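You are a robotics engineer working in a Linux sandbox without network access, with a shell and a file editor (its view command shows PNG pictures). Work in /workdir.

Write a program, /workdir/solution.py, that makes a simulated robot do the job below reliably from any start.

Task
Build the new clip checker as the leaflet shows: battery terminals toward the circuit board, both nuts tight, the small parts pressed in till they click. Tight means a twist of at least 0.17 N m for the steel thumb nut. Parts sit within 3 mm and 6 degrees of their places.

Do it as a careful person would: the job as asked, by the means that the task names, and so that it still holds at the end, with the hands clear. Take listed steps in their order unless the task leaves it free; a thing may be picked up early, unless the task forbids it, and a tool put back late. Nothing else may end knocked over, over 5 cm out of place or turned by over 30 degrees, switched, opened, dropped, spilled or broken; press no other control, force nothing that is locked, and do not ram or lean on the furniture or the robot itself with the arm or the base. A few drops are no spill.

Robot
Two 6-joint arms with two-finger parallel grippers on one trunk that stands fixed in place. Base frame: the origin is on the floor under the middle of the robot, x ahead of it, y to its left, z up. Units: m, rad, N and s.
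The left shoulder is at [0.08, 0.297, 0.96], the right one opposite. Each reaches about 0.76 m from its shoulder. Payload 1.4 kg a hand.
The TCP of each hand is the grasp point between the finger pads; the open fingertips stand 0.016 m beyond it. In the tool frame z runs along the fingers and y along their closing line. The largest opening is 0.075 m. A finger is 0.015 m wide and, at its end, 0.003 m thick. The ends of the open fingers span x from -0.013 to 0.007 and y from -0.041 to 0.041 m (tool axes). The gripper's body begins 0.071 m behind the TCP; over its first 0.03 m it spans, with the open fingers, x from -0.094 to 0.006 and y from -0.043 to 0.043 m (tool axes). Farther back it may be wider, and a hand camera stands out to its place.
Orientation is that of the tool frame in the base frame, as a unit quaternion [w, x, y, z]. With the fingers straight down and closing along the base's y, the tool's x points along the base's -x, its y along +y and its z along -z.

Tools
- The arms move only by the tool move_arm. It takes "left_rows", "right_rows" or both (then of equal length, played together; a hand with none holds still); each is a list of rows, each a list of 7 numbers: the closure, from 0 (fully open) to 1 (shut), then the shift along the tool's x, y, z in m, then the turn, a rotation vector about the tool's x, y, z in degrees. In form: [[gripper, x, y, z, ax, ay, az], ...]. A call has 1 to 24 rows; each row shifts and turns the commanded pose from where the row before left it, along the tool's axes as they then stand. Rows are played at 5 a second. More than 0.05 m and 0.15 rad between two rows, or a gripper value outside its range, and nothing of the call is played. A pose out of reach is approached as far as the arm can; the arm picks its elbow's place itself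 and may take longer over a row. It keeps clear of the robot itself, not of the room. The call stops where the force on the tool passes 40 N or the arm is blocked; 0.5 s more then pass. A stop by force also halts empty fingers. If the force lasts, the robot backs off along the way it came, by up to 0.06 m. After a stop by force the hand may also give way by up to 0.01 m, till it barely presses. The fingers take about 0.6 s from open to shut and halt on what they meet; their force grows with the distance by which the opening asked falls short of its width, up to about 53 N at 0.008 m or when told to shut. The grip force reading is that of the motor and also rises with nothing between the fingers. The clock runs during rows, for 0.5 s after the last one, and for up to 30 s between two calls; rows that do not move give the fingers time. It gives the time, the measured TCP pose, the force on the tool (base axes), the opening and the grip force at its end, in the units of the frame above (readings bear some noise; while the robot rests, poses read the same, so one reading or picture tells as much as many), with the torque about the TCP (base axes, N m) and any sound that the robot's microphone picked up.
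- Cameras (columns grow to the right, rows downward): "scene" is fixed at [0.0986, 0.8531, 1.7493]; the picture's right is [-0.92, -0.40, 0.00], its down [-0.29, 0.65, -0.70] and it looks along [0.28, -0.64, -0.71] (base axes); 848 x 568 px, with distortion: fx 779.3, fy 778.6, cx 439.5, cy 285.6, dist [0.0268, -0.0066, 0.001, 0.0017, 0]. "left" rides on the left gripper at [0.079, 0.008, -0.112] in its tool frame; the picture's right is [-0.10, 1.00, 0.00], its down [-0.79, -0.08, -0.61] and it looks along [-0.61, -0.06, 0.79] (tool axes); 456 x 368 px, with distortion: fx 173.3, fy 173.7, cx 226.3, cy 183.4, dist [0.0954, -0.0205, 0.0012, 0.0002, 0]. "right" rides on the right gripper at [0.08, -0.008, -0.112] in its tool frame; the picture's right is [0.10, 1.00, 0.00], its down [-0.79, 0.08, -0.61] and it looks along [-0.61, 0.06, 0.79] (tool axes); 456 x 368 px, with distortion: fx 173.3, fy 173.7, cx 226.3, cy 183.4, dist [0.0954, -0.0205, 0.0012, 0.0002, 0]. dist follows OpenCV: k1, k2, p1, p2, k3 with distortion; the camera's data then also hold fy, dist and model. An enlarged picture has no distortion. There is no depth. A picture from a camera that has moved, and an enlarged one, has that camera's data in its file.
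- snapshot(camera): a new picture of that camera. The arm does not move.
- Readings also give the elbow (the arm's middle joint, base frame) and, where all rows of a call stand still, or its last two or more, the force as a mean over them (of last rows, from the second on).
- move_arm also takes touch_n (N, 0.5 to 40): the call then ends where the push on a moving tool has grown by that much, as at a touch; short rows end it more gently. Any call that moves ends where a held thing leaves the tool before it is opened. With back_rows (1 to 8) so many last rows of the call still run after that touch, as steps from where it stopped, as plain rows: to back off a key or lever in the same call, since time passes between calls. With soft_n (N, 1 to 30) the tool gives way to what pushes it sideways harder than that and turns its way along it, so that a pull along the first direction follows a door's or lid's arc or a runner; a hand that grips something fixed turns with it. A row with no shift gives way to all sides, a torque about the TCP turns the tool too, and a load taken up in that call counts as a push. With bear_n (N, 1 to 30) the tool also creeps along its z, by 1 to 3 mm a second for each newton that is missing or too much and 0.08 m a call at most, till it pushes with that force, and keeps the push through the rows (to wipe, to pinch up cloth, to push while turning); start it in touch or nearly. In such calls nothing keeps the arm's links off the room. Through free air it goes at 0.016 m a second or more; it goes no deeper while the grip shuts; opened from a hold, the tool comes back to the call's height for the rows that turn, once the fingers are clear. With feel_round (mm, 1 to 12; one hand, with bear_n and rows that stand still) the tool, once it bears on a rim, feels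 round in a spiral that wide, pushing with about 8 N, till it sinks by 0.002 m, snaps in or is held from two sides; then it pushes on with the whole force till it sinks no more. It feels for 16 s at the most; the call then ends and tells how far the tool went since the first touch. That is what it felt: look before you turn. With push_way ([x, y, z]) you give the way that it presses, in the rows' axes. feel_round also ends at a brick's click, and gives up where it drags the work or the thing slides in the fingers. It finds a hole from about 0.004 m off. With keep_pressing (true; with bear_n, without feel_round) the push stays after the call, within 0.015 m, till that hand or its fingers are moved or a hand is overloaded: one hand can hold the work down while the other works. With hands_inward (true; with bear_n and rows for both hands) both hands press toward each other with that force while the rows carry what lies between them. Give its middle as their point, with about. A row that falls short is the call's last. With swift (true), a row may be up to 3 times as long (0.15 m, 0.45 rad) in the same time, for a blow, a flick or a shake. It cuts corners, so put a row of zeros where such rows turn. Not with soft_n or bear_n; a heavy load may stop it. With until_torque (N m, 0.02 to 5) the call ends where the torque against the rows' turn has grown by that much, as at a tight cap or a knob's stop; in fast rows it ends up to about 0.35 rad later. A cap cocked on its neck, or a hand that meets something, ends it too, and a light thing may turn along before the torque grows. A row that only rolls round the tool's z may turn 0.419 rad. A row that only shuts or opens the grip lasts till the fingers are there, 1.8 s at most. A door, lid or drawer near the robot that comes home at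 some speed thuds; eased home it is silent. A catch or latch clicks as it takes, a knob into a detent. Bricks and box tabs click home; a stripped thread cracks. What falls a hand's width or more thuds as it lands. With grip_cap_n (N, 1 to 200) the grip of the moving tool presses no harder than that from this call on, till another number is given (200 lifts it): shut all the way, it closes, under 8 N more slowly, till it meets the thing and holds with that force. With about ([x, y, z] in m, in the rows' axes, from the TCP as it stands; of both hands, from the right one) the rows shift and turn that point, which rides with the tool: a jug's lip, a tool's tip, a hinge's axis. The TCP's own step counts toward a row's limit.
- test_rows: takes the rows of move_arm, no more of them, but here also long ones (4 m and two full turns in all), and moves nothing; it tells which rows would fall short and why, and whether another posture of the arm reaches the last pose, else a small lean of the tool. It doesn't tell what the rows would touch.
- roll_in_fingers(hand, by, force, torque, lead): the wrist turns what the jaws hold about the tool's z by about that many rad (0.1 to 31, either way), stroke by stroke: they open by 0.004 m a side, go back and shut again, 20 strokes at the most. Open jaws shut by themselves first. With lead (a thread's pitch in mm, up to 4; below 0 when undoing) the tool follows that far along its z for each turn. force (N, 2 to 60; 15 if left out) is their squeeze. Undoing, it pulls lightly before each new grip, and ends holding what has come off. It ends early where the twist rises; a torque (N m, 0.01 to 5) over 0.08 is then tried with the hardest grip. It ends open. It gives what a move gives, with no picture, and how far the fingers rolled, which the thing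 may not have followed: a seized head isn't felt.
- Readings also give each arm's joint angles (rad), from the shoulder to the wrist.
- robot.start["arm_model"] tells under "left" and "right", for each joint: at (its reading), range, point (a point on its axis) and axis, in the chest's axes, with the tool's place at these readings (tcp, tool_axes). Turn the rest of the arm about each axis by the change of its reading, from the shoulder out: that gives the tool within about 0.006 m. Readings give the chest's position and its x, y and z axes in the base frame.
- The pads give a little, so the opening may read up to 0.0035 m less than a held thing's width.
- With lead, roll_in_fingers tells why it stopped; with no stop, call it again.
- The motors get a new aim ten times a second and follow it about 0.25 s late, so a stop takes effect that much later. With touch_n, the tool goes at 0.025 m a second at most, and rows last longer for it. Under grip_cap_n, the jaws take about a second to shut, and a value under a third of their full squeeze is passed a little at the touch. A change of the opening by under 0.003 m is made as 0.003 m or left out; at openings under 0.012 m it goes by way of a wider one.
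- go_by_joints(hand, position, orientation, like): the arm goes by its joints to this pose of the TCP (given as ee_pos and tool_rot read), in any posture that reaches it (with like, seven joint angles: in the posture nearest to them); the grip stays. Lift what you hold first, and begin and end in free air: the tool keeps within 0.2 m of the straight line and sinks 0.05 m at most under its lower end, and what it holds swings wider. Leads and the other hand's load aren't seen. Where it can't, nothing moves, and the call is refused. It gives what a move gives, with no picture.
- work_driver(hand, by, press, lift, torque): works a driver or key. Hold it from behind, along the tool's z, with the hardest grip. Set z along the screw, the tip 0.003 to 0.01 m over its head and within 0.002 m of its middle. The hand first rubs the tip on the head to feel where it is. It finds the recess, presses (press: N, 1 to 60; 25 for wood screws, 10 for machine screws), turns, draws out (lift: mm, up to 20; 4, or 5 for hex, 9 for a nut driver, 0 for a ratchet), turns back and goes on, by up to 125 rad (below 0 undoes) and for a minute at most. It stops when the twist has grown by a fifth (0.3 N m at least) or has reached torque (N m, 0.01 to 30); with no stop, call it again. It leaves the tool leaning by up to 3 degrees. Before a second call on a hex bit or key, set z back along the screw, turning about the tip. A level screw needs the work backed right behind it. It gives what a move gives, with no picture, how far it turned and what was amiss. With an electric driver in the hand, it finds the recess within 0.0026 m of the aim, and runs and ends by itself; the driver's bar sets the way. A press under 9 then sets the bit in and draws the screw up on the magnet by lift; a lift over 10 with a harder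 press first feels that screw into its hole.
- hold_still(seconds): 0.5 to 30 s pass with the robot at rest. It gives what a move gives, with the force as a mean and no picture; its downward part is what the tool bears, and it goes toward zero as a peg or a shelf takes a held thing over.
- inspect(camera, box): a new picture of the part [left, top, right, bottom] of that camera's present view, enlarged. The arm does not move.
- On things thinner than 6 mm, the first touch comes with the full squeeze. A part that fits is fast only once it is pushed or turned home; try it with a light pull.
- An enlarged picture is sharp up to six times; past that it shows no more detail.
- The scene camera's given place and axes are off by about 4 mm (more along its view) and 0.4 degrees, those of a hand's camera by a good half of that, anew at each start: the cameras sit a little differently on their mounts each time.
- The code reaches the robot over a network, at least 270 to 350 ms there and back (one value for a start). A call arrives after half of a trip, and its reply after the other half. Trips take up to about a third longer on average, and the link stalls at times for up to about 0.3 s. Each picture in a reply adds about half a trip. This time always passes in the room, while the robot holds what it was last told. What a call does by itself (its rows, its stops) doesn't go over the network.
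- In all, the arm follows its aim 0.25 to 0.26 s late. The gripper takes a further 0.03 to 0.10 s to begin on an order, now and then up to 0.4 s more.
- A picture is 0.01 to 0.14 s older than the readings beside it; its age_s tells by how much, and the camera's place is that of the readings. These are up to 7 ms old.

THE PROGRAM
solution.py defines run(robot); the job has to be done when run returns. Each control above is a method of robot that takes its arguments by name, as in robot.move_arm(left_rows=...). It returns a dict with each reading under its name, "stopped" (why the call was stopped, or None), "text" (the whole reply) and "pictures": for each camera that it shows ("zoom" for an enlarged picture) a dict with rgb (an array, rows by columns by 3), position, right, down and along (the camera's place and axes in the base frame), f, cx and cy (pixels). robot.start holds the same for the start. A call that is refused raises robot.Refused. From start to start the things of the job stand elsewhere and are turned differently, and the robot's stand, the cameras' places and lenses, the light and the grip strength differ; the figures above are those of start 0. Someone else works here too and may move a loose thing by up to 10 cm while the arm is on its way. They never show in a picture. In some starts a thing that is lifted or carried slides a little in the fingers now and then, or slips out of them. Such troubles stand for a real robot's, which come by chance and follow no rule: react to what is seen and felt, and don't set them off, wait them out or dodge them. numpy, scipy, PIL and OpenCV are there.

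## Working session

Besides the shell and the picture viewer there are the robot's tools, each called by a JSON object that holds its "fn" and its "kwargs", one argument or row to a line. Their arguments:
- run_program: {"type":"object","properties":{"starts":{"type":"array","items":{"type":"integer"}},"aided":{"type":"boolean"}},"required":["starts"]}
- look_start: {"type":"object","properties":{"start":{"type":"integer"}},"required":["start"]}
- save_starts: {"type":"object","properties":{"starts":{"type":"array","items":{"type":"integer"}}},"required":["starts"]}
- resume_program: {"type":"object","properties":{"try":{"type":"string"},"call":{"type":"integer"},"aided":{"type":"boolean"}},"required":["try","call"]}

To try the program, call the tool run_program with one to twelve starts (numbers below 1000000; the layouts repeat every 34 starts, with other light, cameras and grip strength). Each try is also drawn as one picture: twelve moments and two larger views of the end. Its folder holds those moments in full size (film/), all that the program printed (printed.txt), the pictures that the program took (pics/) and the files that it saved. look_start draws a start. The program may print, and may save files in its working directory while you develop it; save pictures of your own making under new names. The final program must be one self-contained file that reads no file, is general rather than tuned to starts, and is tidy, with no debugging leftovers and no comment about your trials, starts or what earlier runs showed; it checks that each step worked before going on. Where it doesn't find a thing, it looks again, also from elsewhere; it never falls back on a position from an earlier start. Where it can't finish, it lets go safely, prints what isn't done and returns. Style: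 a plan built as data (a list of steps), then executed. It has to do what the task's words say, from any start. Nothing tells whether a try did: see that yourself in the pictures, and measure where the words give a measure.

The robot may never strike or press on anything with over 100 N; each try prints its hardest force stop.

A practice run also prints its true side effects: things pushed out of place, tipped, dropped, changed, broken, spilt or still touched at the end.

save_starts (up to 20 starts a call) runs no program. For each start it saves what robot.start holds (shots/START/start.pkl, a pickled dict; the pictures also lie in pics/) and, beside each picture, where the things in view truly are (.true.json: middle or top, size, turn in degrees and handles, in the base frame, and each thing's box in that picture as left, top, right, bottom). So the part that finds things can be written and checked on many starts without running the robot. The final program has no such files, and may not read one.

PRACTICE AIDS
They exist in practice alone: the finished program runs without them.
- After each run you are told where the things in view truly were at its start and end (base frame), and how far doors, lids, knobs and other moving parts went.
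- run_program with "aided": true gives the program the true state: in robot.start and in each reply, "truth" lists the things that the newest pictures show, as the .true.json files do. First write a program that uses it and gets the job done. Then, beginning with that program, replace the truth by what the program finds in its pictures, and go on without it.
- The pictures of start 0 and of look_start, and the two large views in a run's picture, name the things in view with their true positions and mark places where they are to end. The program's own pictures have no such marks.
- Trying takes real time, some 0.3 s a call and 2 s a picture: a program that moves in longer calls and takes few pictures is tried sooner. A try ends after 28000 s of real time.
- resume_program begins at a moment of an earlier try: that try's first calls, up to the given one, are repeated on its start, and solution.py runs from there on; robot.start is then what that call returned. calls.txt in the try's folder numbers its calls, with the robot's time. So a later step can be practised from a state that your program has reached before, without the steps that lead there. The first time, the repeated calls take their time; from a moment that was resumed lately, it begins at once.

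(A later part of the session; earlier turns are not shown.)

```bash
cd /workdir/dev; cat src/h_*.py
```

```text
# ---------------------------------------------------------------- Choosing grips

LEANS = np.add.outer([0, 90, 180, 270], [0, 10, 20, 28, 35, 40, 45, 50, 55, 62, 70, 80]).ravel() * DEG
REGRIP, HOVER, STROKE_STEP, NUT_WIDTH = 6.0, 35 * MM, 8, 24.4 * MM


@lru_cache(None)
def grips(kind):
    """The ways to take a kind of part: the tool's poses in the part's frame, the widths, and how poor each hold is."""
    found = []
    for axis in range(kind.round, 2 if kind.floor else 3):
        size, middle, e = np.array(kind.grip, float), np.array(kind.grip_at, float), np.roll(np.eye(3), -axis, 0)
        if kind.round and axis == 1:
            size[0] = 4
        elif kind.round:
            size, middle = np.array([4, 4, (kind.shape.high - kind.shape.low)[2] / MM]), np.zeros(3)
        half = e[1:] @ size / 2
        face = middle + (grid(*[np.linspace(-1, 1, 25)[1::2]] * 2) * half) @ e[1:]
        turns = [np.c_[np.cross(y, z), y, z] for y in (e[0], -e[0])
                 for z in np.cos(LEANS)[:, None] * e[1] + np.sin(LEANS)[:, None] * e[2]]
        asides = np.arange(-4, 6, 1.5) if kind.round else [-3, 0, 3, 6] + [-10, 13] * int(half.max() > 13)
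        for R in np.swapaxes(kind.distinct(np.swapaxes(turns, 1, 2)), 1, 2):
            for aside, depth in grid(asides, np.arange(-5, 8, 2)):
                tip = middle + R @ (aside, 0, depth)
                x, _, z = ((face - tip) @ R).T
                touch = ((z < -1) & (z > -34) & (x < 5.5) & (x > 0.84 * z - 4.5)).reshape(12, 12)
                touch = (touch & touch.all(1, keepdims=True) if kind.round else touch).ravel()
                area = 4 * half.prod() * touch.mean()
                if area > 10 and (not kind.floor or tip[2] - 6.5 * abs(R[2, 0]) > kind.floor):
                    lever = norm((face[touch].mean(0) - middle) * (1, 1, 0.3))
                    found.append((pose(R, tip * MM - R[:, 2] * FINGERTIP), size[axis] * MM, 40 / area + (lever / 8) ** 2))
    return [np.array(column) for column in zip(*found)]


def way_out(tools):
    """The direction in which the open fingers leave a part: as steeply up as their closing line allows."""
    return unit(UP - tools[..., :3, 1] * tools[..., 2:3, 1])


def effort(arm, relief, tools, width, least=1.5 * MM):
    """The cost of gripping or letting go in each of the tool's poses (infinite if it cannot be), and the opening.

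    least is the gap to be kept under the fingers; with a smaller one, the joints may get nearer their limits too.
    """
    cost, opening = np.full(len(tools), np.inf), np.full(len(tools), np.nan)
    tips = grid([-5.5 * MM, 6.5 * MM], [-width / 2, width / 2], [FINGERTIP])
    use = np.nonzero(relief.gap(relief.exact, tools, tips) > max(least, 0))[0]
    for z in (0, HOVER):
        use = use[arm.leeway(shift(z=z) @ tools[use]) > np.interp(least, (0.5 * MM, 1.5 * MM), (0.015, 0.05))]
    hovers = shift(z=HOVER) @ tools[use]
    elbow = np.minimum(inverse(arm.side, hovers), arm.rough_joints(hovers))[:, 2]
    for chunk in np.array_split(np.arange(len(use)), len(use) // 1000 + 1):
        T = tools[use[chunk]]
        ends, rest = relief.room(arm, T, width, relief.exact)
        strain = (np.maximum(1 - elbow[chunk], 0) / 0.3) ** 2 + 5 * (1 + T[:, 2, 2]) + (T[:, 2, 1] / 0.25) ** 2
        strain += np.maximum(10 * MM - rest, 0) / (5 * MM) + np.where((ends > least) & (rest > 3 * MM), 0, np.inf)
        tip, eye = (T @ (0, 0, 0.008, 1))[:, :3], (T @ arm.eye)[:, :3, 3] + HOVER * UP
        sight = tip + np.linspace(0.1, 0.7, 25)[:, None, None] * (eye - tip)
        strain += 1.5 * (sight[..., 2] < relief.height(relief.exact, sight)).any(0)
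        body = move(T, grid([-94, -44, 6], [-66, 66], [-62, -80, -98]) * MM)
        shelf = np.maximum(body[..., 0] - SHELF_FRONT, body[..., 2] - SHELF_TOP).min(1)
        strain += np.where(shelf > 0, np.maximum(20 * MM - shelf, 0) / (6 * MM), np.inf)
        left = np.isfinite(strain)
        for spare, layer, fine in ((16, relief.wide, 0), (16, relief.near, 0.7), (8, relief.near, 1.5), (6, relief.exact, 4)):
            clear = np.nonzero(left)[0]
            clear = clear[relief.gap(layer, T[clear], hand_points(round(width / MM) + spare)[0]) > least]
            cost[use[chunk][clear]], opening[use[chunk][clear]] = strain[clear] + fine, width + spare * MM
            left[clear] = False
    return cost, opening


def slant_fine(tools):
    """The cost of fitting a part with the fingers aslant, which gives less room and less control."""
    return 2 * (np.arccos(np.clip(-tools[..., 2, 2], -1, 1)) / (30 * DEG)) ** 2


def failure_fine(arm, tools, failed):
    """The cost of poses of the tool that are like those in which this arm has failed."""
    return sum(3 * np.exp(6 * (np.sum(tools[:, :3, :3] * T[:3, :3], (1, 2)) - 3))
               * (norm((tools - T)[:, :2, 3], axis=1) < 0.05) for by, T in failed if by is arm)


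def longest_stroke(arms, relief, T):
    """The arm, and its tool's poses in a nut's frame, that turn the nut at T furthest clockwise in one grip."""
    turns, options = pose(rot(2, -np.arange(0, 360, STROKE_STEP) * DEG)), []
    for arm, lean in itertools.product(arms, range(-10, 56, 5)):
        R = leaning(0, lean)
        tip = np.array([0.145 * lean - 2.3, 0, 6 * abs(R[2, 0]) - 3]) * MM
        seats = turns @ pose(R, tip - R @ (0.5 * MM, 0, FINGERTIP))
        costs = effort(arm, relief, T @ seats, NUT_WIDTH + 4 * MM)[0]
        for first, count in itertools.product(range(len(turns)), range(4, 21)):
            stroke = np.arange(first, first + count) % len(turns)
            options.append(((count - 1) / (1 + 0.06 * costs[stroke].max()), arm, seats[stroke]))
    worth, arm, seats = max(options, key=lambda option: option[0])
    if worth == 0:
        raise Hopeless('no arm can turn the nut')
    return arm, seats


def wrist_lever(arm, tools, point):
    """The lever by which a push straight down at a point of the tool bends the wrist."""
    return norm(point_rates(arm.side, arm.rough_joints(tools), point)[..., 3:, 2], axis=-1)


def pushing_pose(arms, relief, top, width, failed):
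    """The arm, its tool's pose and the point of it that push best on a top, with the fingertips so far apart."""
    axes = leaning(*grid(np.arange(0, 360, 10), np.arange(-10, 51, 5)).T)
    points = np.c_[np.interp(axes[:, 2, 0], (-0.1, 0.1), (6.5, -5.5)), [(0, 16)] * len(axes)] * MM
    tools, costs = pose(axes, top - (axes @ points[..., None])[..., 0]), []
    for arm in arms:
        cost = effort(arm, relief, tools, width)[0] + (wrist_lever(arm, tools, FINGERTIP * UP) / 0.03) ** 2
        costs.append(cost + failure_fine(arm, tools, failed))
    a, k = np.unravel_index(np.argmin(costs), np.shape(costs))
    if np.isinf(costs[a][k]):
        raise Hopeless('no arm can press there')
    return arms[a], tools[k], points[k]


@dataclass
class Grip:
    """An arm, its tool's pose in the part's frame before and after the fingers shut, and their gap in both states.

    origin is the tool's pose where it takes the part.
    """
    arm: Arm
    approach: np.ndarray
    seat: np.ndarray
    opening: float
    width: float
    origin: np.ndarray


class Route:
    """How a part gets to its goal, where it may be tilted by one of the tilts: directly, or by way of the mat.

    toll is what going there directly costs on top. If the part is to go directly, aim is the tool's pose at its goal.
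    """

    def __init__(self, arms, bench, part, goal, tilts, toll):
        self.toll, self.aim = toll, None
        self.arms, self.part, self.kind, self.relief = arms, part, part.kind, bench.relief(part)
        self.seats, self.widths, self.flaws = grips(self.kind)
        self.alike = pose(self.kind.symmetry)
        self.goals, self.fines = self.tilted(goal @ self.alike, tilts)
        fines = self.fines[:, None] + slant_fine(self.goals[:, None, :3, :3] @ self.seats[:, :3, :3])
        endings = self.efforts(self.goals, 0.25)[0] + fines[:, None]
        self.finish, self.best_goals = endings.min(0) + self.flaws, endings.argmin(0)

    def tilted(self, poses, tilts):
        """The poses, also tilted a little about their lowest points, and a fine for each."""
        turns = [(np.eye(3), 0)] + [(rot(axis, sign * tilt * DEG), tilt / 3) for tilt in tilts
                                    for axis, sign in grid([0, 1], [1, -1])]
        turns, fines = (np.array(column) for column in zip(*turns))
        R = poses[:, None, :3, :3] @ turns
        before, after = (-(M[..., 2, :] @ self.kind.shape.points.T).min(-1, keepdims=True) for M in (R[:, :1], R))
        lever = (R @ poses[:, None, 2, :3, None])[..., 0] * before
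        places = poses[:, None, :3, 3] + lever * (1, 1, 0) + (after - before) * UP
        return pose(R, places).reshape(-1, 4, 4), np.tile(fines, len(poses))

    def efforts(self, poses, skew, least=1.5 * MM):
        """Costs and openings by pose, arm and grip; the closing line may slope by the sine skew."""
        costs, openings = np.full((2, len(poses), len(self.arms), len(self.seats)), np.inf, np.float32)
        slope, fall = (poses[:, 2, :3] @ self.seats[:, :3, axis].T for axis in (1, 2))
        for width in np.unique(self.widths):
            p, g = np.nonzero((fall < -0.55) & (abs(slope) < skew) & (self.widths == width))
            for a, arm in enumerate(self.arms):
                tools = poses[p] @ self.seats[g]
                costs[p, a, g], openings[p, a, g] = effort(arm, self.relief, tools, width, least)
                costs[p, a, g] += failure_fine(arm, tools, self.part.failed)
        return costs, openings

    @cached_property
    def stages(self):
        """Poses on the mat to put the part down in, the cost of going on from each, and of going there by each grip."""
        kind, relief, poses = self.kind, self.relief, []
        turns = kind.orientations(20)
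        upright = [(R @ self.alike[:, :3, :3])[..., 2, 2].max(-1) for R in (turns[:, None], self.part.pose[:3, :3])]
        turns = turns[upright[0] > min(upright[1], 0.9) - 0.8]
        room = cv2.distanceTransform((abs(relief.exact - MAT) < 0.1 * MM).astype(np.uint8), cv2.DIST_L2, 3)
        cells = grid(*[np.arange(0, count, 8) for count in relief.CELLS])
        cells = cells[np.argsort(-room[tuple(cells.T)])[:np.sum(room[tuple(cells.T)] > 22)]]
        for R in turns:
            free = shift(*(relief.CORNER + cells * MM).T) @ kind.resting(R, (0, 0), MAT)
            free = free[relief.gap(relief.wide, free, kind.shape.bulk) > -1 * MM]
            for _ in range(7):
                poses += list(free[:1])
                free = free[norm((free - free[:1])[:, :2, 3], axis=1) > 0.07]
        poses = np.array(poses).reshape(-1, 4, 4)
        takes, gives = np.zeros((2, len(poses), *self.finish.shape), np.float32)
        for k, T in enumerate(poses):
            alike, fines = self.tilted(T @ self.alike, (10,) * int(T[2, 2] > 0.9))
            costs = self.efforts(alike, 0.1)[0]
            takes[k], gives[k] = costs[fines == 0].min(0), (costs + fines[:, None, None]).min(0)
        onward = self.finish
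        for _ in range(4):
            values = (takes + onward).min((1, 2)) + REGRIP
            staged = (gives + values[:, None, None]).min(0, initial=np.inf) + self.flaws
            onward = np.minimum(self.finish, staged)
        return poses, values, staged

    def take(self, least=1.5 * MM):
        """The best grip for the part as it lies. It may have to swivel into the fingers, or they to brush past things."""
        T = self.part.pose
        if self.kind.round:
            T = T @ pose(rot(2, np.arctan2(T[2, 1], T[2, 0])))
        swivels = np.repeat([0, -15, 15], len(self.alike))
        poses = nudge(T, np.outer(swivels * DEG, np.r_[0, 0, 0, UP])) @ np.resize(self.alike, (len(swivels), 4, 4))
        costs, openings = self.efforts(poses, 0.55, least)
        costs += abs(swivels)[:, None, None] / 4
        direct = self.finish + self.toll
        onward = direct if (costs + direct).min() < 2 * REGRIP else np.minimum(direct, self.stages[2])
        p, a, g = np.unravel_index(np.argmin(costs + onward), costs.shape)
        self.cost = (costs + onward)[p, a, g]  # dev
        self.parts = np.array([costs[p, a, g], self.flaws[g], self.finish[a, g] - self.flaws[g], swivels[p]])  # dev
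        if np.isinf((costs + onward)[p, a, g]):
            if least > -4 * MM:
                return self.take(least - 1.5 * MM)
            raise Trouble(f'there is no way to bring the {self.part.name} to its place')
        self.aim = self.goals[self.best_goals[a, g]] @ self.seats[g] if direct[a, g] <= onward[a, g] else None
        self.part.pose = T @ self.alike[p % len(self.alike)]
        tool = poses[p] @ self.seats[g]
        return Grip(self.arms[a], inv(self.part.pose) @ tool, self.seats[g], float(openings[p, a, g]), self.widths[g], tool)

    def best_put(self, grip, poses, fines):
        """Of some poses for the held part, the best one's cost, that pose, and the opening for letting go there."""
        tools = poses @ grip.seat
        use = np.nonzero((tools[:, 2, 2] < -0.5) & (abs(tools[:, 2, 1]) < 0.3))[0]
        fines = fines[use] + failure_fine(grip.arm, tools[use], self.part.failed)
        for least in (1.5 * MM, 0.5 * MM):
            costs, openings = effort(grip.arm, self.relief, tools[use], grip.width, least)
            if np.isfinite(costs).any():
                k = np.argmin(costs + fines)
                return (costs + fines)[k], poses[use[k]], openings[k]
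        return np.inf, None, None

    def give(self, grip):
        """Where to put the part that is truly held so: its pose, whether that is the goal, and the opening."""
        cost, T, opening = self.best_put(grip, self.goals, self.fines + slant_fine(self.goals @ grip.seat))
        if cost + self.toll < (REGRIP if self.aim is None else np.inf):
            return T, True, opening
        if self.aim is not None:
            self.part.failed.append((grip.arm, self.aim))
        stages, values, _ = self.stages
        poses, fines = self.tilted((stages[:, None] @ self.alike).reshape(-1, 4, 4), (6, 12))
        fines = fines + np.repeat(np.minimum(values, 100), len(poses) // max(len(stages), 1))
        cost, T, opening = self.best_put(grip, poses, fines)
        if np.isinf(cost):
            raise Trouble(f'there is no room to put the {self.part.name} down')
        return T, False, opening
```

```bash
cd /workdir/dev; cat src/i_*.py
```

```text
# ---------------------------------------------------------------- Picking up and putting down

def raised(tool, by=HOVER):
    return shift(*way_out(tool) * by) @ tool


class Handler(Finder):
    """Takes parts and puts them down, each time by what the hand's own camera shows just before."""

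    def spot_part(self, arm, part, expected):
        """Where this arm sees a part that should lie about at the expected pose, or None.

        One picture tells a small part's distance poorly, so its height is taken mostly as expected.
        """
        shape = part.kind.shape
        picture = self.picture(arm, expected[:3, 3], shape.radius + 12 * MM, self.bench.things(part))
        spread = deviation((5, 5, 3), (1.5, 1.5, 3))
        guesses = [nudge(expected, np.r_[0, 0, z * MM, 0, 0, yaw * DEG]) for z, yaw in grid([-4, 0, 4], [-3, 0, 3])]
        fit = locate(shape, guesses, [picture], 14 * MM, spread, 4)
        prior = pose(expected[:3, :3], fit.pose[:3, 3])
        fit = polish(shape, fit, [picture], spread, deviation(0.6, 0.03 / shape.radius), 5, prior)
        trace_fit('sight ' + part.name, shape, fit, [picture], 'moved', offset(expected, fit.pose) / deviation(1, 1))  # dev
        if fit.share < 0.4 or norm((fit.pose - expected)[:3, 3]) > 25 * MM:
            return None
        trust = np.sqrt(part.kind.plainness)
        height = expected[2, 3] + trust * (fit.pose - expected)[2, 3]
        return pose(fit.pose[:3, :3], picture.on_level(picture.project(fit.pose[:3, 3]), height))

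    def sight_part(self, arm, part, expected):
        seen = self.spot_part(arm, part, expected)
        if seen is None:
            part.lose()
            raise Trouble(f'the {part.name} is not where it was')
        return seen

    def sight_held(self, part, grip):
        """Finds how the part truly sits in the fingers."""
        arm, shape, plainness = grip.arm, part.kind.shape, part.kind.plainness
        if not -5 * MM < arm.opening - grip.width < 2.7 * MM:
            raise Trouble(f'the {part.name} is not held as planned')
        expected = arm.pose @ inv(grip.seat)
        picture = self.picture(arm, expected[:3, 3], shape.radius + 8 * MM, self.bench.things(part))
        across = arm.pose[:3, 1]
        aside = unit(np.cross(across, (expected - picture.camera)[:3, 3]))
        spread = deviation((2, 0.5, 2 * plainness), np.array([1.5, 6, 1.5]) * plainness)
        options = dict(spread=spread, axes=np.c_[aside, across, np.cross(aside, across)], prior=expected)
        guesses = nudge(expected, np.outer([0, -4, 4, -9, 9], np.r_[0, 0, 0, across * DEG]))
        fit = best_of([refine(shape, expected, [picture], **options),
                       locate(shape, guesses, [picture], 5 * MM, keep=3, **options)])
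        jolt = deviation((0.6, 0.2, 0.6), np.array([0.01, 0.03, 0.01]) / shape.radius)
        fit = polish(shape, fit, [picture], jolt=jolt, tries=6, **options)
        trace_fit('held ' + part.name, shape, fit, [picture], 'moved', np.kron(np.eye(2), arm.pose[:3, :3].T) @ offset(expected, fit.pose) / deviation(1, 1), 'opening', arm.opening)  # dev
        if fit.share < 0.3:
            raise Trouble(f'the {part.name} does not show between the fingers')
        grip.seat, part.pose = inv(fit.pose) @ arm.pose, fit.pose

    def spot_case(self, arm, point, radius, case, held=None):
        """The fit of the case as this arm sees it round a point, past the part that it holds; or None."""
        picture = self.picture(arm, point, radius, self.bench.things()[1:])
        if held is not None:
            picture = picture.without(held.kind.shape, held.pose)
        return self.fit_case(picture, self.bench.assembly, case)

    def sight_case(self, arm, point, radius, case, held=None):
        """The case's pose as this arm sees it; the expected one if it does not show."""
        fit = self.spot_case(arm, point, radius, case, held)
        return case if fit is None else fit.pose

    def pick(self, part, grip):
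        arm = grip.arm
        self.travel(arm, arm.joints_for(raised(grip.origin)))
        arm.open_to(grip.opening)
        if self.bench.over_case(part.pose[:3, 3]):
            case = self.sight_case(arm, part.pose[:3, 3], part.kind.shape.radius + 0.04, self.bench.case)
            tool = case @ inv(self.bench.case) @ grip.origin
        else:
            tool = self.sight_part(arm, part, part.pose) @ grip.approach
        if norm(offset(grip.origin, tool)[:3]) > 9 * MM:
            part.lose()
            raise Trouble(f'the {part.name} has moved')
        grip.origin = tool
        arm.glide(raised(tool, 16 * MM))
        arm.settle(raised(tool, 16 * MM), 1.5 * MM)
        arm.glide(raised(tool, 2.5 * MM), 4 * MM)
        arm.settle(tool, 0.9 * MM, tries=5)
        trace('  at grip: miss', offset(tool, arm.pose) / deviation(1, 1), 'F', arm.force)  # dev
        if arm.miss(tool, FINGERTIP * UP)[2] > 3.5 * MM:
            raise Trouble(f'the fingers do not get round the {part.name}')
        arm.shut(part.kind.squeeze)
        trace('  shut: opening', arm.opening * 1e3, 'of', grip.width * 1e3, 'moved', offset(tool, arm.pose) / deviation(1, 1), 'grip force', STATE['last'][arm.name + '_finger_force'])  # dev
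        arm.glide(raised(arm.pose))
        self.sight_held(part, grip)

    def hover(self, part, grip, T):
        """Carries the part to above the pose T."""
        self.travel(grip.arm, grip.arm.joints_for(shift(z=HOVER) @ T @ grip.seat), (part, inv(grip.seat)))
        self.sight_held(part, grip)

    def let_go(self, part, grip, opening):
        arm = grip.arm
        arm.bear(0, arm.pose, np.zeros(3))
        part.pose = arm.pose @ inv(grip.seat)
        arm.open_to(opening)
        arm.glide(raised(arm.pose))

    def put_aside(self, part, grip, T, opening):
        """Puts the held part down on the mat, to take it anew."""
        arm, kind = grip.arm, part.kind
        self.hover(part, grip, T)
        tool = T @ grip.seat
        arm.glide(shift(z=7 * MM) @ tool)
        arm.lower(tool, 8 * MM, inv(grip.seat)[:3, 3])
        self.let_go(part, grip, opening)
        flat = kind.levelled(part.pose, 60)
        part.pose = kind.resting(flat[:3, :3], flat[:3, 3], MAT)
        seen = self.sight_part(arm, part, part.pose)
        part.pose = kind.resting(kind.levelled(seen, 60)[:3, :3], seen[:3, 3], MAT)

    def give_up_grip(self, part, grip):
        """After trouble: brings back what the hand still holds, frees the hand, and forgets where the part is."""
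        arm = grip.arm
        part.failed.append((arm, grip.origin))
        with suppress(Trouble):
            arm.play([arm.ordered] * 6)
        with suppress(Trouble):
            if arm.holding:
                self.travel(arm, arm.joints_for(shift(z=HOVER) @ grip.origin), (part, inv(grip.seat)))
                arm.glide(shift(z=15 * MM) @ grip.origin)
                arm.lower(grip.origin, 2 * MM, FINGERTIP * UP)
                self.let_go(part, grip, max(grip.opening, arm.opening + 10 * MM))
        if arm.closure == 1:
            part.pose = arm.pose @ inv(grip.seat)
        part.lose()
        self.back_off(arm)

    def back_off(self, arm):
        """Lets go and lifts the hand clear."""
        with suppress(Trouble):
            if arm.holding:
                arm.open_to(arm.opening + 10 * MM)
            if arm.pose[2, 3] < MAT + 0.09:
                arm.glide(raised(arm.pose, 25 * MM))
            arm.open_to(max(arm.opening, 30 * MM))
```

```bash
cd /workdir/dev; cat src/j_*.py src/k_*.py
```

```text
# ---------------------------------------------------------------- Fitting the parts

# How far above its place a part rests before it is fixed in each way.
RISE = {'lay': 0.0, 'press': 1.5 * MM, 'screw': 6 * MM}
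PECKS = np.array([(0, 0), (1, 0.3), (-0.7, 0.8), (-0.3, -1), (0.8, -0.9), (0, 0)]) * MM
ASIDES = np.array([(0, 0, 0), (0, 60, 0), (0, -60, 0), (-60, 0, 0), (60, 0, 30), (-40, 80, 30), (-40, -80, 30)]) * MM
NUT_TORQUE, PITCH = 0.24, 1 * MM


class Builder(Handler):
    """Carries out the steps of the plan."""

    def place_of(self, step):
        """The pose that a step's part is to have, in the case's frame."""
        return self.bench.seats[step.host] @ shift(*np.array(step.place) * MM - KINDS[step.part].shape.low[2] * UP)

    def sits(self, step, part, rise, slack=1.0):
        """Whether a part sits straight in its place, or above it by no more than rise."""
        goal = self.bench.case @ self.place_of(step)
        miss = offset(goal, part.kind.nearest(part.pose, goal))
        tilt = slack * (2.5 if step.fixing == 'lay' else 7) * DEG
        height = rise + slack * max(1.4, 0.18 * step.depth) * MM
        return norm(miss[:2]) < 2.7 * MM and miss[2] < height and norm(miss[3:]) < tilt

    def sight_case_past(self, part, grip, T, radius):
        """The case's pose as seen while the part hovers over the pose T, or beside it if it hides the case."""
        arm, fits = grip.arm, []
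        ahead = rot(2, np.arctan2(*(T @ grip.seat)[1::-1, 0]))
        for aside in ASIDES @ ahead.T:
            there = shift(*aside) @ T
            if not aside.any() or arm.leeway(shift(z=HOVER) @ there @ grip.seat) > 0.03:
                self.hover(part, grip, there)
                fits += filter(None, [self.spot_case(arm, T[:3, 3], radius, self.bench.case, part)])
            if fits and fits[-1].length > PLAIN_VIEW:
                break
        if aside.any():
            self.hover(part, grip, T)
        return best_of(fits).pose if fits else self.bench.case

    def insert(self, step, part, grip, T):
        """Lowers the held part to the pose T, anew if it lands on a rim. Gives the tool's pose there."""
        arm, seat, reach = grip.arm, inv(self.bench.case) @ T, 0.04 + 0.7 * part.kind.shape.radius
        case, depth, highest = self.sight_case_past(part, grip, T, reach), step.depth * MM - RISE[step.fixing], 0
        for k, aside in enumerate(PECKS):
            arm.glide(shift(z=depth + 7 * MM) @ case @ seat @ grip.seat, 5 * MM)
            self.sight_held(part, grip)
            case = self.sight_case(arm, T[:3, 3], reach, case, part)
            tool, foot = case @ seat @ grip.seat, move(inv(grip.seat), part.kind.shape.low[2] * UP)
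            arm.settle(shift(*aside, depth + 4.5 * MM) @ tool, 0.8 * MM, foot)
            if norm(arm.miss(shift(*aside) @ tool, foot)[:2]) > 3 * MM:
                break
            height = arm.lower(shift(*aside) @ tool, 3 * MM, foot)
            trace('  lowered', height * 1e3, 'miss', arm.miss(tool, foot) * 1e3)  # dev
            if height < max((2.6 + 0.3 * k) * MM, highest - depth + 1 * MM):
                return tool
            highest = max(highest, height)
        part.failed.append((arm, T @ grip.seat))
        raise Trouble(f'the {part.name} does not go into its place')

    @staticmethod
    def press(arm, tool, point, most):
        """Pushes down harder and harder, till something snaps or the tool slides off."""
        start = arm.miss(tool, point)[2]
        for force in range(8, most + 1, 4):
            if arm.snapped or start - arm.miss(tool, point)[2] > (5 + 0.35 * force) * MM:
                break
            with suppress(Trouble):
                arm.bear(force, tool, point)
            trace('    press', force, arm.miss(tool, point) * 1e3, offset(tool, arm.pose)[3:] / DEG, 'F', arm.force, 'lag', arm.ordered - arm.joints)  # dev

    def bring(self, step, part):
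        """Takes a part to its place, or to where it can be gripped better. Tells whether it snapped in."""
        goal = shift(z=RISE[step.fixing]) @ self.bench.case @ self.place_of(step)
        doubtful = step.fixing != 'lay' and self.bench.over_case(part.pose[:3, 3])
        route = Route(self.arms, self.bench, part, goal, (4, 8) if step.depth < 4 else (3,), 50 * doubtful)
        grip = route.take()
        arm = grip.arm
        trace('ROUTE', part.name, arm.name, 'cost', route.cost, route.parts, 'direct', route.aim is not None, 'lean', np.arccos(min(-grip.origin[2, 2], 1)) / DEG, 'opening', grip.opening, 'tip', move(grip.seat, FINGERTIP * UP) * 1e3)  # dev
        arm.sounds = []
        try:
            self.pick(part, grip)
            T, final, opening = route.give(grip)
            trace('  give', final, T[:3, 3] * 1e3, 'tilt', np.arccos(min(abs(T[2, 2]), 1)) / DEG, 'lean', np.arccos(-(T @ grip.seat)[2, 2]) / DEG, 'opening', opening, 'q', arm.joints_for(T @ grip.seat))  # dev
            if not final:
                self.put_aside(part, grip, T, opening)
                if doubtful:
                    part.lose()
                return False
            tool = self.insert(step, part, grip, T)
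            foot = move(inv(grip.seat), part.kind.shape.low[2] * UP)
            if step.fixing == 'press':
                arm.shut(200)
                self.press(arm, tool, foot, 20 if wrist_lever(arm, tool, foot) < 0.06 else 0)
            self.let_go(part, grip, opening)
        except Trouble:
            self.give_up_grip(part, grip)
            raise
        if step.fixing == 'press' and arm.snapped:
            return True
        self.measure(part, goal)
        return False

    def push_home(self, step, part):
        """Presses a part that stands in its socket with the fingertips. Tells whether it snapped in."""
        shape = part.kind.shape
        top, opening = part.pose[:3, 3] + (shape.high[2] - 0.5 * MM) * UP, 0.45 * min(part.kind.grip[:2]) * MM
        arm, tool, point = pushing_pose(self.arms, self.bench.relief(part), top, opening, part.failed)
        part.failed.append((arm, tool))
        self.travel(arm, arm.joints_for(raised(tool, 20 * MM)))
        arm.open_to(opening + 2 * MM)
        tool = self.sight_case(arm, top, 0.05, self.bench.case) @ inv(self.bench.case) @ tool
        arm.sounds = []
        with suppress(Trouble):
            arm.glide(raised(tool, 6 * MM), 5 * MM)
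            arm.settle(raised(tool, 6 * MM), 1 * MM, point)
            if arm.lower(tool, 5 * MM, point) > -5 * MM:
                self.press(arm, tool, point, 36)
            arm.bear(0, arm.pose, point)
        self.back_off(arm)
        if not arm.snapped:
            self.measure(part, part.pose)
        return arm.snapped

    def screw_down(self, step, part):
        """Turns a nut that sits on its stud, stroke by stroke. Tells whether it is down and tight."""
        goal = self.bench.case @ self.place_of(step)
        arm, seats = longest_stroke(self.arms, self.bench.relief(part), goal)
        turns, opening, stops = (len(seats) - 1) * STROKE_STEP / 360, NUT_WIDTH + 11 * MM, 0
        T = part.pose = shift(z=part.pose[2, 3] - goal[2, 3]) @ goal
        trace('STROKE', arm.name, turns * 360, 'lean', np.arccos(-seats[0][2, 2]) / DEG)  # dev
        self.travel(arm, arm.joints_for(raised(T @ seats[0])))
        arm.open_to(opening)
        T = pose(goal[:3, :3], self.sight_part(arm, part, T)[:3, 3])
        arm.glide(raised(T @ seats[0], 16 * MM))
        arm.settle(raised(T @ seats[0], 16 * MM), 1.5 * MM)
        arm.glide(T @ seats[0], 4 * MM)
        for _ in range(int(7 / turns) + 4):
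            arm.settle(T @ seats[0], 1.5 * MM, tries=3)
            arm.shut(200)
            if abs(arm.opening - NUT_WIDTH + 2 * MM) > 3 * MM:
                raise Trouble('the fingers miss the nut')
            path = arm.joints_for(shift(z=np.linspace(0, -turns * PITCH - 1 * MM, len(seats))) @ T @ seats)
            stops = stops + 1 if arm.twist(path[1:], NUT_TORQUE) else 0
            trace('  stroke', stops, 'miss', offset(T @ seats[-1], arm.pose) / deviation(1, 1), 'F', arm.force, 'M', arm.moment)  # dev
            arm.open_to(opening)
            if stops == 2:
                break
            arm.sweep(np.r_[[arm.ordered], path[np.argmin(norm(path - arm.joints, axis=1))::-1]])
            T = shift(z=-turns * PITCH * (not stops)) @ T
            seen = self.spot_part(arm, part, T)
            if seen is not None and norm((seen - T)[:3, 3]) < 8 * MM:
                T = shift(*(seen - T)[:3, 3] / 3) @ T
        arm.glide(raised(arm.pose))
        self.measure(part, shift(z=min(T[2, 3] - goal[2, 3], RISE['screw']) * (stops < 2)) @ goal)
        return stops == 2 and self.sits(step, part, 1 * MM)

    def choose(self, step):
        """The loose part for a step: one that is known to lie near its place, if there is a choice."""
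        goal = self.bench.case @ self.place_of(step)
        return min((part for part in self.bench.parts if part.name == step.part),
                   key=lambda part: np.inf if part.pose is None else norm((part.pose - goal)[:3, 3]))

    def carry_out(self, step):
        """Works on a step from whatever the cameras show, till its part is fixed in its place."""
        part, done, slack, tries = self.choose(step), False, 1.0, 0
        for _ in range(22):
            try:
                if part.pose is None:
                    self.find_again(part)
                if tries > 2 or not self.sits(step, part, RISE[step.fixing] * 1.3, slack):
                    slack, tries = min(slack + 0.35 * self.bench.over_case(part.pose[:3, 3]), 2), 0
                    done = self.bring(step, part)
                elif step.fixing == 'press':
                    tries += 1
                    done = self.push_home(step, part)
                    if part.kind.deceptive and not done and (tries > 2 or self.sits(step, part, -0.7 * MM)):
                        part.pose = part.pose @ pose(UPSIDE_DOWN)
                else:
                    done = step.fixing == 'lay' or self.screw_down(step, part)
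            except Trouble as trouble:
                print(f'{step.part}: {trouble}')
                trace('TROUBLE', trouble)  # dev
                self.back_off(self.active)
            if done:
                self.bench.build_in(part, self.place_of(step))
                return
        raise Hopeless(f'the {step.part} does not get fixed in its place')

    def withdraw(self):
        """Takes the hands clear of the work."""
        if self.active is not None:
            with suppress(Trouble, Hopeless):
                self.back_off(self.active)
                self.activate(None)
# ---------------------------------------------------------------- The plan

@dataclass(frozen=True)
class Step:
    """Brings a part to a place on its host (mm: x, y and the height of its foot) and fixes it there in some way.

    depth is how far the part goes down after its foot has reached the rim or the pegs that guide it.
    """
    part: str
    host: str
    place: tuple
    depth: float
    fixing: str


PLAN = [
    Step('battery', 'case', (-34, -26, 4), 3, 'lay'),
    Step('ballast', 'case', (-35, 26, 4), 3, 'lay'),
    Step('circuit board', 'case', (31, 0, 10), 9, 'lay'),
    Step('buzzer', 'circuit board', (14, -14.1, 2), 5, 'press'),
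    Step('relay', 'circuit board', (14, 21, 2), 5, 'press'),
    Step('panel', 'case', (0, 0, 38), 16, 'lay'),
    Step('nut', 'case', (-70, 12, 41.7), 12.3, 'screw'),
    Step('nut', 'case', (70, 12, 41.7), 12.3, 'screw'),
    Step('key top', 'panel', (19, -43, 3.5), 5, 'press'),
    Step('rocker', 'panel', (-35, -37, 3.5), 5, 'press'),
    Step('nest', 'panel', (-25, 18, 3.5), 11, 'press'),
    Step('red lens', 'panel', (22, -16, 3.5), 5, 'press'),
    Step('green lens', 'panel', (22, 12, 3.5), 5, 'press'),
    Step('orange lens', 'panel', (22, 40, 3.5), 5, 'press'),
]


def run(robot):
    builder, to_do = Builder(robot, Bench([Part(step.part) for step in PLAN])), list(PLAN)
    try:
        builder.get_bearings()
        builder.survey()
        while to_do:
            builder.carry_out(to_do[0])
            to_do.pop(0)
        print('The clip checker is built.')
    except (Trouble, Hopeless) as reason:
        print(f'Stopped, because {reason}. Not fitted: {", ".join(step.part for step in to_do)}.')
    finally:
        builder.withdraw()
```

```bash
cd /workdir/dev; cat src/a_*.py src/d_*.py
```

```text
"""Builds the clip checker with a two-armed robot.

The hand cameras are calibrated on the case, the loose parts are found by fitting their shapes to picture edges,
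and the steps of PLAN are carried out one by one: look, plan a grip, move the part, and look again.
"""
import copy
import itertools
import re
from contextlib import suppress
from dataclasses import dataclass, field
from functools import cached_property, lru_cache

import cv2
import numpy as np
from scipy.optimize import least_squares
from scipy.spatial.transform import Rotation

MM = 1e-3
DEG = np.pi / 180
UP = np.array([0.0, 0.0, 1.0])
inv, norm = np.linalg.inv, np.linalg.norm


class Trouble(Exception):
    """Something did not go as planned; the step looks again and goes on from what it sees."""


class Hopeless(Exception):
    """A step cannot be done."""


# ---------------------------------------------------------------- Poses

def rot(axis, angle):
    angle = np.asarray(angle, float)
    j, k = (axis + 1) % 3, (axis + 2) % 3
    R = np.zeros(angle.shape + (3, 3))
    R[..., axis, axis] = 1
    R[..., j, j] = R[..., k, k] = np.cos(angle)
    R[..., k, j], R[..., j, k] = np.sin(angle), -np.sin(angle)
    return R


def pose(R=np.eye(3), p=(0, 0, 0)):
    R, p = np.asarray(R, float), np.asarray(p, float)
    T = np.zeros(np.broadcast_shapes(R.shape[:-2], p.shape[:-1]) + (4, 4))
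    T[..., :3, :3], T[..., :3, 3], T[..., 3, 3] = R, p, 1
    return T


def shift(x=0.0, y=0.0, z=0.0):
    return pose(p=np.stack(np.broadcast_arrays(x, y, z), -1))


def move(T, points):
    return points @ np.swapaxes(T[..., :3, :3], -1, -2) + (T[:3, 3] if T.ndim == 2 else T[..., None, :3, 3])


def unit(v):
    return v / np.maximum(norm(v, axis=-1, keepdims=True), 1e-12)


def turn_of(R):
    return Rotation.from_matrix(R[..., :3, :3]).as_rotvec()


def nudge(T, x):
    """Shifts a pose by x[:3] and turns it about its own origin by x[3:], both in the outer axes."""
    return pose(Rotation.from_rotvec(x[..., 3:]).as_matrix() @ T[..., :3, :3], T[..., :3, 3] + x[..., :3])


def offset(A, B):
    """The nudge that leads from pose A to pose B."""
    turn = turn_of(B[..., :3, :3] @ np.swapaxes(A[..., :3, :3], -1, -2))
    return np.concatenate([B[..., :3, 3] - A[..., :3, 3], turn], -1)


def swing(a, b):
    """The smallest turn that takes the direction a into b, as a rotation vector."""
    axis = np.cross(a, b)
    return unit(axis) * np.arctan2(norm(axis), a @ b)


def grid(*axes):
    return np.stack(np.meshgrid(*axes, indexing='ij'), -1).reshape(-1, len(axes))


def deviation(shifts, turns):
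    """A pose's uncertainty from millimetres and degrees, each one number or three."""
    return np.r_[np.ones(3) * shifts * MM, np.ones(3) * turns * DEG]
# ---------------------------------------------------------------- The arms

LOW = np.array([-2.583, -1.535, 0.26, -1.535, 0.035, -2.059])
HIGH = np.array([3.019, 2.059, 3.054, 1.535, 3.106, 2.059])
UPPER_ARM, FOREARM, FOREARM_RISE = 0.264, np.hypot(0.245, 0.06), np.arctan2(0.06, 0.245)
WRIST_DROP, WRIST_TO_TCP = 0.074, np.array([0.044, 0.0, 0.1663])
DOWN = np.diag([-1.0, 1.0, -1.0])
STIFFNESS = np.array([80.0, 80, 80, 10, 10, 10])
DRAG = np.array([3, 6, 5, 4, 5, 4]) * 1e-3
MOST_LAG, REACH_RESERVE = 0.155, 7 * MM
WRIST_MOTORS = np.r_[grid([-35, 0, 45, 88], [-33, 0, 33], [-40, 25]), grid([-38, 38], [-40, 40], [50, 105])] * MM

# Deviations of an arm's faults: joint zeros, sag and play of the joints, its foot's place, and its hand's seat.
FAULTS = np.r_[[0.035] * 6, 1e-5, 0.02, 0.02, 0.12, 0.1, 1e-5, [0.001] * 6, [0.008] * 3, [0.002] * 3, [0.005] * 3]


def links(side, q):
    """The poses of the wrist (before its last two joints) and of the tool; side is 1 for the left arm, else -1."""
    heading = rot(2, -side * q[..., 0])
    upper, fore = q[..., 1], q[..., 1] + q[..., 2] - np.pi / 2 - FOREARM_RISE
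    pitch = q[..., 1] + q[..., 2] + q[..., 3] - np.pi
    out = 0.02 + UPPER_ARM * np.sin(upper) + FOREARM * np.cos(fore) - WRIST_DROP * np.sin(pitch)
    rise = UPPER_ARM * np.cos(upper) - FOREARM * np.sin(fore) - WRIST_DROP * np.cos(pitch)
    centre = heading[..., 0] * out[..., None] + UP * rise[..., None] + (0.06, 0.3 * side, 0.96)
    wrist = heading @ rot(1, pitch)
    tool = wrist @ rot(0, side * (q[..., 4] - np.pi / 2)) @ rot(2, side * q[..., 5]) @ DOWN
    return pose(wrist, centre), pose(tool, centre + tool @ WRIST_TO_TCP)


def forward(side, q):
    return links(side, q)[1]


def inverse(side, T, farther=0.0):
    """The joint angles for a pose of the tool, or for one that lies farther out from the shoulder."""
    centre = T[..., :3, 3] - T[..., :3, :3] @ WRIST_TO_TCP - (0.06, 0.3 * side, 0.96)
    heading = np.arctan2(centre[..., 1], centre[..., 0])
    M = rot(2, -heading) @ T[..., :3, :3] @ DOWN
    pitch, roll = np.arctan2(M[..., 0, 2], M[..., 2, 2]), np.arctan2(M[..., 1, 0], M[..., 1, 1])
    lean = -np.arcsin(np.clip(M[..., 1, 2], -1, 1))
    out = np.hypot(centre[..., 0], centre[..., 1]) + farther - 0.02 + WRIST_DROP * np.sin(pitch)
    rise = centre[..., 2] + WRIST_DROP * np.cos(pitch)
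    bend = np.arccos(np.clip((out ** 2 + rise ** 2 - UPPER_ARM ** 2 - FOREARM ** 2) / (2 * UPPER_ARM * FOREARM), -1, 1))
    shoulder = np.arctan2(out, rise) - np.arctan2(FOREARM * np.sin(bend), UPPER_ARM + FOREARM * np.cos(bend))
    elbow = bend + FOREARM_RISE
    return np.stack([-side * heading, shoulder, elbow, pitch + np.pi - shoulder - elbow, np.pi / 2 + side * lean,
                     side * roll], -1)


def leeway(q):
    """How far the joints are from their nearest limit."""
    return np.minimum(q - LOW, HIGH - q).min(-1)


def point_rates(side, q, point):
    """How fast a point of the tool moves with each joint: one row a joint."""
    places = forward(side, q[..., None, :] + 1e-5 * np.eye(7, 6, -1)) @ np.r_[point, 1]
    return (places[..., 1:, :3] - places[..., :1, :3]) / 1e-5


def eased(path):
    """A path from its first point on, sped up and slowed down so gently that the soft arm does not swing."""
    weights = np.convolve(np.ones(3) / 3, np.ones(4) / 4)
    padded = np.pad(path, ((4, 6), (0, 0)), 'edge')
    return np.transpose([np.convolve(column, weights, 'valid') for column in padded.T])


def camera_pose(shot):
    axes = Rotation.from_matrix(np.c_[shot['right'], shot['down'], shot['along']]).as_matrix()
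    return pose(axes, shot['position'])


class Arm:
    """One arm with its camera. It turns readings into true poses, and true poses into rows."""

    def __init__(self, robot, name):
        self.robot, self.name, self.side = robot, name, 1 if name == 'left' else -1
        self.read(robot.start)
        self.lens = robot.start['pictures'][name]
        self.eye = inv(forward(self.side, self.joints)) @ camera_pose(self.lens)
        self.faults = np.zeros(len(FAULTS))
        self.ordered, self.in_step = self.joints, False
        self.closure, self.squeeze = 0.0, 200
        self.sounds, self.stops, self.white = [], 0, np.full(3, 128.0)

    def read(self, reply):
        """Takes the joints from a reply, and sharpens their rounded readings by the finer one of the tool's place."""
        q = np.delete(reply[self.name + '_joint angles'], 2)
        rates, miss = point_rates(self.side, q, (0, 0, 0)), reply[self.name + '_ee_pos'] - forward(self.side, q)[:3, 3]
        self.joints = q + rates @ np.linalg.solve(rates.T @ rates + 0.08 * np.eye(3), miss)
        self.opening = reply[self.name + '_gripper_width']
        self.force = np.array(reply.get(self.name + '_mean force', reply[self.name + '_force']))
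        self.moment = np.array(reply[self.name + '_moment'])

    def bent(self, q, lag, faults):
        """What the true joint angles have beyond the readings q, while the motors pull ahead by lag."""
        levers = point_rates(self.side, q, (-0.044, 0, -0.12))[..., 2]
        return faults[:6] - faults[6:12] * levers + faults[12:18] * np.tanh(lag / 0.002)

    def true_pose(self, q, lag=0.0, faults=None):
        faults = self.faults if faults is None else faults
        chain = forward(self.side, q + self.bent(q, lag, faults))
        return shift(*faults[18:21]) @ chain @ nudge(np.eye(4), faults[21:])

    def joints_for(self, T, rounds=2):
        """The readings at which the tool truly stands at T."""
        q = true = inverse(self.side, shift(*-self.faults[18:21]) @ T @ inv(nudge(np.eye(4), self.faults[21:])))
        for _ in range(rounds):
            q = true - self.bent(q, 0.0, self.faults)
        return q

    def rough_joints(self, T):
        return inverse(self.side, shift(*-self.faults[18:21]) @ T) - self.faults[:6]

    def leeway(self, T):
        """How far the joints stay from their limits at T, both as they are read and as they may truly be."""
        read = self.rough_joints(T)
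        true = inverse(self.side, T, REACH_RESERVE)
        return np.minimum(np.minimum(leeway(read), read[..., 2] - 0.37), leeway(true) + 0.04 * (true[..., 2] > LOW[2]))

    def lifted(self, tools, lift):
        """Joint angles for poses raised by lift; the tool leans outward where it would else be out of reach."""
        tools = shift(z=lift) @ tools
        for _ in range(20):
            q = inverse(self.side, tools, REACH_RESERVE + 3 * MM)
            short = (q[:, 2] < 0.45) | (q[:, 3] > HIGH[3] - 0.02)
            axis = rot(2, -self.side * q[:, 0])[..., 1]
            tools = nudge(tools, np.c_[0 * axis, -1.5 * DEG * axis] * short[:, None])
        return np.clip(self.joints_for(tools), LOW + 0.01, HIGH - 0.01)

    @property
    def pose(self):
        return self.true_pose(self.joints, self.ordered - self.joints)

    @property
    def astray(self):
        """Whether the arm is farther from where it was ordered than friction explains."""
        miss = offset(*forward(self.side, np.array([self.ordered, self.joints])))
        return norm(miss[:3]) > 8 * MM or norm(miss[3:]) > 3 * DEG

    @property
    def holding(self):
        return self.closure == 1 and self.opening > 5 * MM

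    @property
    def snapped(self):
        """Whether a part was heard to snap in, and not to pop out again."""
        return [sound for sound in self.sounds if sound in ('snap', 'pop')][-1:] == ['snap']

    def call(self, control, **arguments):
        try:
            reply = getattr(self.robot, control)(**arguments)
        except self.robot.Refused as refusal:
            raise Trouble(f'{control} was refused: {refusal}') from refusal
        self.sounds += re.findall(r'\w+', ' '.join(re.findall('heard:(.*)', reply['text'])))
        return reply

    def jump(self, q):
        """Goes to joint angles through free air, which also tells for sure what the arm was last ordered."""
        T = forward(self.side, q)
        x, y, z, w = Rotation.from_matrix(T[:3, :3]).as_quat().tolist()
        reply = self.call('go_by_joints', hand=self.name, position=T[:3, 3].tolist(), orientation=[w, x, y, z],
                          like=np.insert(q, 2, 0).tolist())
        self.read(reply)
        self.ordered, self.in_step = (self.joints, False) if reply['stopped'] else (q, True)

    def play(self, path, closure=None, **options):
        """Orders the joints along a path, one row or more for each of its points."""
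        self.closure = self.closure if closure is None else closure
        points = [self.ordered]
        for q in np.clip(path, LOW - 0.02, HIGH + 0.02):
            for count in itertools.count(1):
                between = np.linspace(points[-1], q, count + 1)
                tools = forward(self.side, between)
                steps = norm(offset(tools[:-1], tools[1:]).reshape(-1, 2, 3), axis=2)
                if (steps <= (0.047, 0.142)).all():
                    break
            points += list(between[1:])
        tools = forward(self.side, np.array(points))
        steps = inv(tools[:-1]) @ tools[1:]
        rows = np.c_[np.full(len(steps), self.closure), steps[:, :3, 3], turn_of(steps) / DEG]
        for first in range(0, len(rows), 24):
            reply = self.call('move_arm', **{self.name + '_rows': rows[first:first + 24].tolist()},
                              grip_cap_n=self.squeeze, **options)
            self.read(reply)
            self.ordered = points[min(first + 24, len(rows))]
            trace_call(self, reply)  # dev
            gave_way = (self.ordered - self.joints)[1] > 0.9 * MOST_LAG and self.force[2] < 12
            self.stops = self.stops + 1 if reply['stopped'] else 0
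            if reply['stopped'] or gave_way:
                self.ordered, self.in_step = self.joints, False
                if self.stops > 6:
                    raise Hopeless(f'the {self.name} arm is stuck')
                raise Trouble(f'the {self.name} arm was stopped: {reply["stopped"] or "it gave way"}')

    def sweep(self, way):
        """Follows a way of joint angles at an even pace, in eased stretches."""
        tools = forward(self.side, way)
        steps = np.c_[norm(offset(tools[:-1], tools[1:]).reshape(-1, 2, 3), axis=2), abs(np.diff(way[:, 1:3], axis=0))]
        effort = np.r_[0, np.cumsum((steps / (0.045, 0.135, 0.05, 0.07)).max(1))]
        stops = np.linspace(0, effort[-1], int(effort[-1]) + 2)
        path = np.transpose([np.interp(stops, effort, column) for column in way.T])
        for first in range(0, len(path) - 1, 18):
            self.play(eased(np.r_[[self.ordered], path[first + 1:first + 19]]))

    def twist(self, path, torque):
        """Follows a path of joint angles till the torque against it has grown by so much. Tells whether it has."""
        try:
            self.play(eased(np.r_[[self.ordered], path]), until_torque=torque)
        except Trouble as stop:
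            if 'torque grew' not in str(stop):
                raise
            return True
        return False

    def open_to(self, opening):
        closure = float(np.clip(1 - opening / WIDEST, 0, 1))
        if abs(closure - self.closure) > 0.01:
            self.play([self.ordered] * 2, closure)

    def shut(self, squeeze):
        self.squeeze = squeeze
        self.play([self.ordered] * 5, 1.0)

    def glide(self, T, pace=8 * MM):
        """Moves the tool to T along a straight line, by so much a row."""
        now = self.pose
        way = offset(now, T)
        count = int(max(norm(way[:3]) / pace, norm(way[3:]) / (8 * pace))) + 1
        path = self.joints_for(nudge(now, np.linspace(0, 1, count + 1)[:, None] * way))
        path += self.joints - path[0]
        lag = DRAG * np.clip(np.diff(path, axis=0) * count / 0.004, -1, 1)
        self.play(eased(np.r_[[self.ordered], path[1:] + lag]))

    def correct(self, T, onward):
        """Orders half of the way that the tool still lacks to T, and all of the way from there to onward."""
        here, there, after = self.joints_for(np.array([self.pose, T, onward]))
        self.play([self.ordered + (there - here) / 2 + after - there])

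    def miss(self, T, point):
        """Where a point of the tool is, from where the pose T would put it."""
        return (self.pose - T)[:3] @ np.r_[point, 1]

    def settle(self, T, within, point=FINGERTIP * UP, tries=6):
        """Corrects what friction leaves over, till a point of the tool is where T puts it."""
        for _ in range(tries):
            if norm(self.miss(T, point) * (1, 1, 0.5)) > within:
                self.correct(T, T)

    def lower(self, T, beyond, point):
        """Lowers the tool in small steps till it meets something, or is beyond T by so much. Gives its height over T."""
        height = self.miss(T, point)[2]
        for _ in range(40):
            self.correct(shift(z=height) @ T, shift(z=height - 1.5 * MM) @ T)
            before, height = height, self.miss(T, point)[2]
            lag = (forward(self.side, self.joints) - forward(self.side, self.ordered))[2] @ np.r_[point, 1]
            trace('    lower', self.miss(T, point) * 1e3, 'lag', lag * 1e3, 'F', self.force)  # dev
            if height < -beyond or (lag > 7 * MM and before - height < 0.7 * MM):
                break
        return height

    def bear(self, force, T, point):
        """Pushes straight down with a point of the tool, which stays in line with the pose T.

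        More force than the shoulder holds for long is given for a moment only.
        """
        here, there = self.joints_for(np.array([self.pose, shift(z=self.miss(T, point)[2]) @ T]))
        rest, give = self.joints + there - here, -point_rates(self.side, self.joints, point)[:, 2] / STIFFNESS
        lasting = min(force, MOST_LAG / give[1])
        path = np.linspace(self.ordered, rest + lasting * give, 4)[1:]
        self.play(np.r_[path, [rest + force * give] * 2, path[-1:], path[-1:]] if force > lasting else path)

    def picture(self, point, radius):
        """An enlarged picture of what lies within radius of a point."""
        local = move(inv(self.pose @ self.eye), point)
        ray = local[:2] / local[2]
        spread = 1 + ray @ ray * (self.lens['dist'][0] + ray @ ray * self.lens['dist'][1])
        size = np.array(self.lens['rgb'].shape[1::-1])
        half = size * np.clip(self.lens['f'] * radius * norm(local) / local[2] ** 2 / size[1], 1 / 12, 1 / 2)
        middle = np.clip((self.lens['cx'], self.lens['cy']) + self.lens['f'] * ray * spread, half, size - half)
        box = np.r_[middle - half, middle + half].round().astype(int).tolist()
        shot = self.call('inspect', camera=self.name, box=box)['pictures']['zoom']
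        picture = Picture(shot['rgb'], shot['f'], (shot['cx'], shot['cy']), self.pose @ self.eye, self.white)
        trace_picture(self, picture)  # dev
        return picture

    def find_fingers(self):
        """Corrects the camera's mount by where it sees the open fingers."""
        picture = self.picture(self.pose[:3, 3], 0.05)
        shape, spread = fingers(self.opening), deviation(2.5, 0.2)
        fit = polish(shape, refine(shape, self.pose, [picture], spread), [picture], spread, spread / 2, 6, self.pose)
        trace_fit('fingers', shape, fit, [picture])  # dev
        if fit.share > 0.25:
            self.eye = inv(fit.pose) @ picture.camera

    def calibrate(self, sightings, case, anchored):
        """Fits the faults to sightings of the case (joints, lag, its pose in the camera). Gives the case's pose."""
        q, lag, seen = (np.array(column) for column in zip(*sightings))
        loose = deviation((50, 50, 0), (0, 0, 6)) * (not anchored)

        def misses(x):
            faults = x[6:] * FAULTS
            found = self.true_pose(q, lag, faults) @ self.eye @ seen
            miss = offset(found, nudge(case, x[:6] * loose)) / deviation(0.5, 0.15)
            return np.r_[(miss / (1 + (miss / 3) ** 2) ** 0.25).ravel(), x]

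        x = least_squares(misses, np.r_[np.zeros(6), self.faults / FAULTS], max_nfev=40).x
        self.faults = x[6:] * FAULTS
        self.residual = misses(x)[:6 * len(q)].reshape(-1, 6) * deviation(0.5, 0.15)  # dev
        return nudge(case, x[:6] * loose)
```

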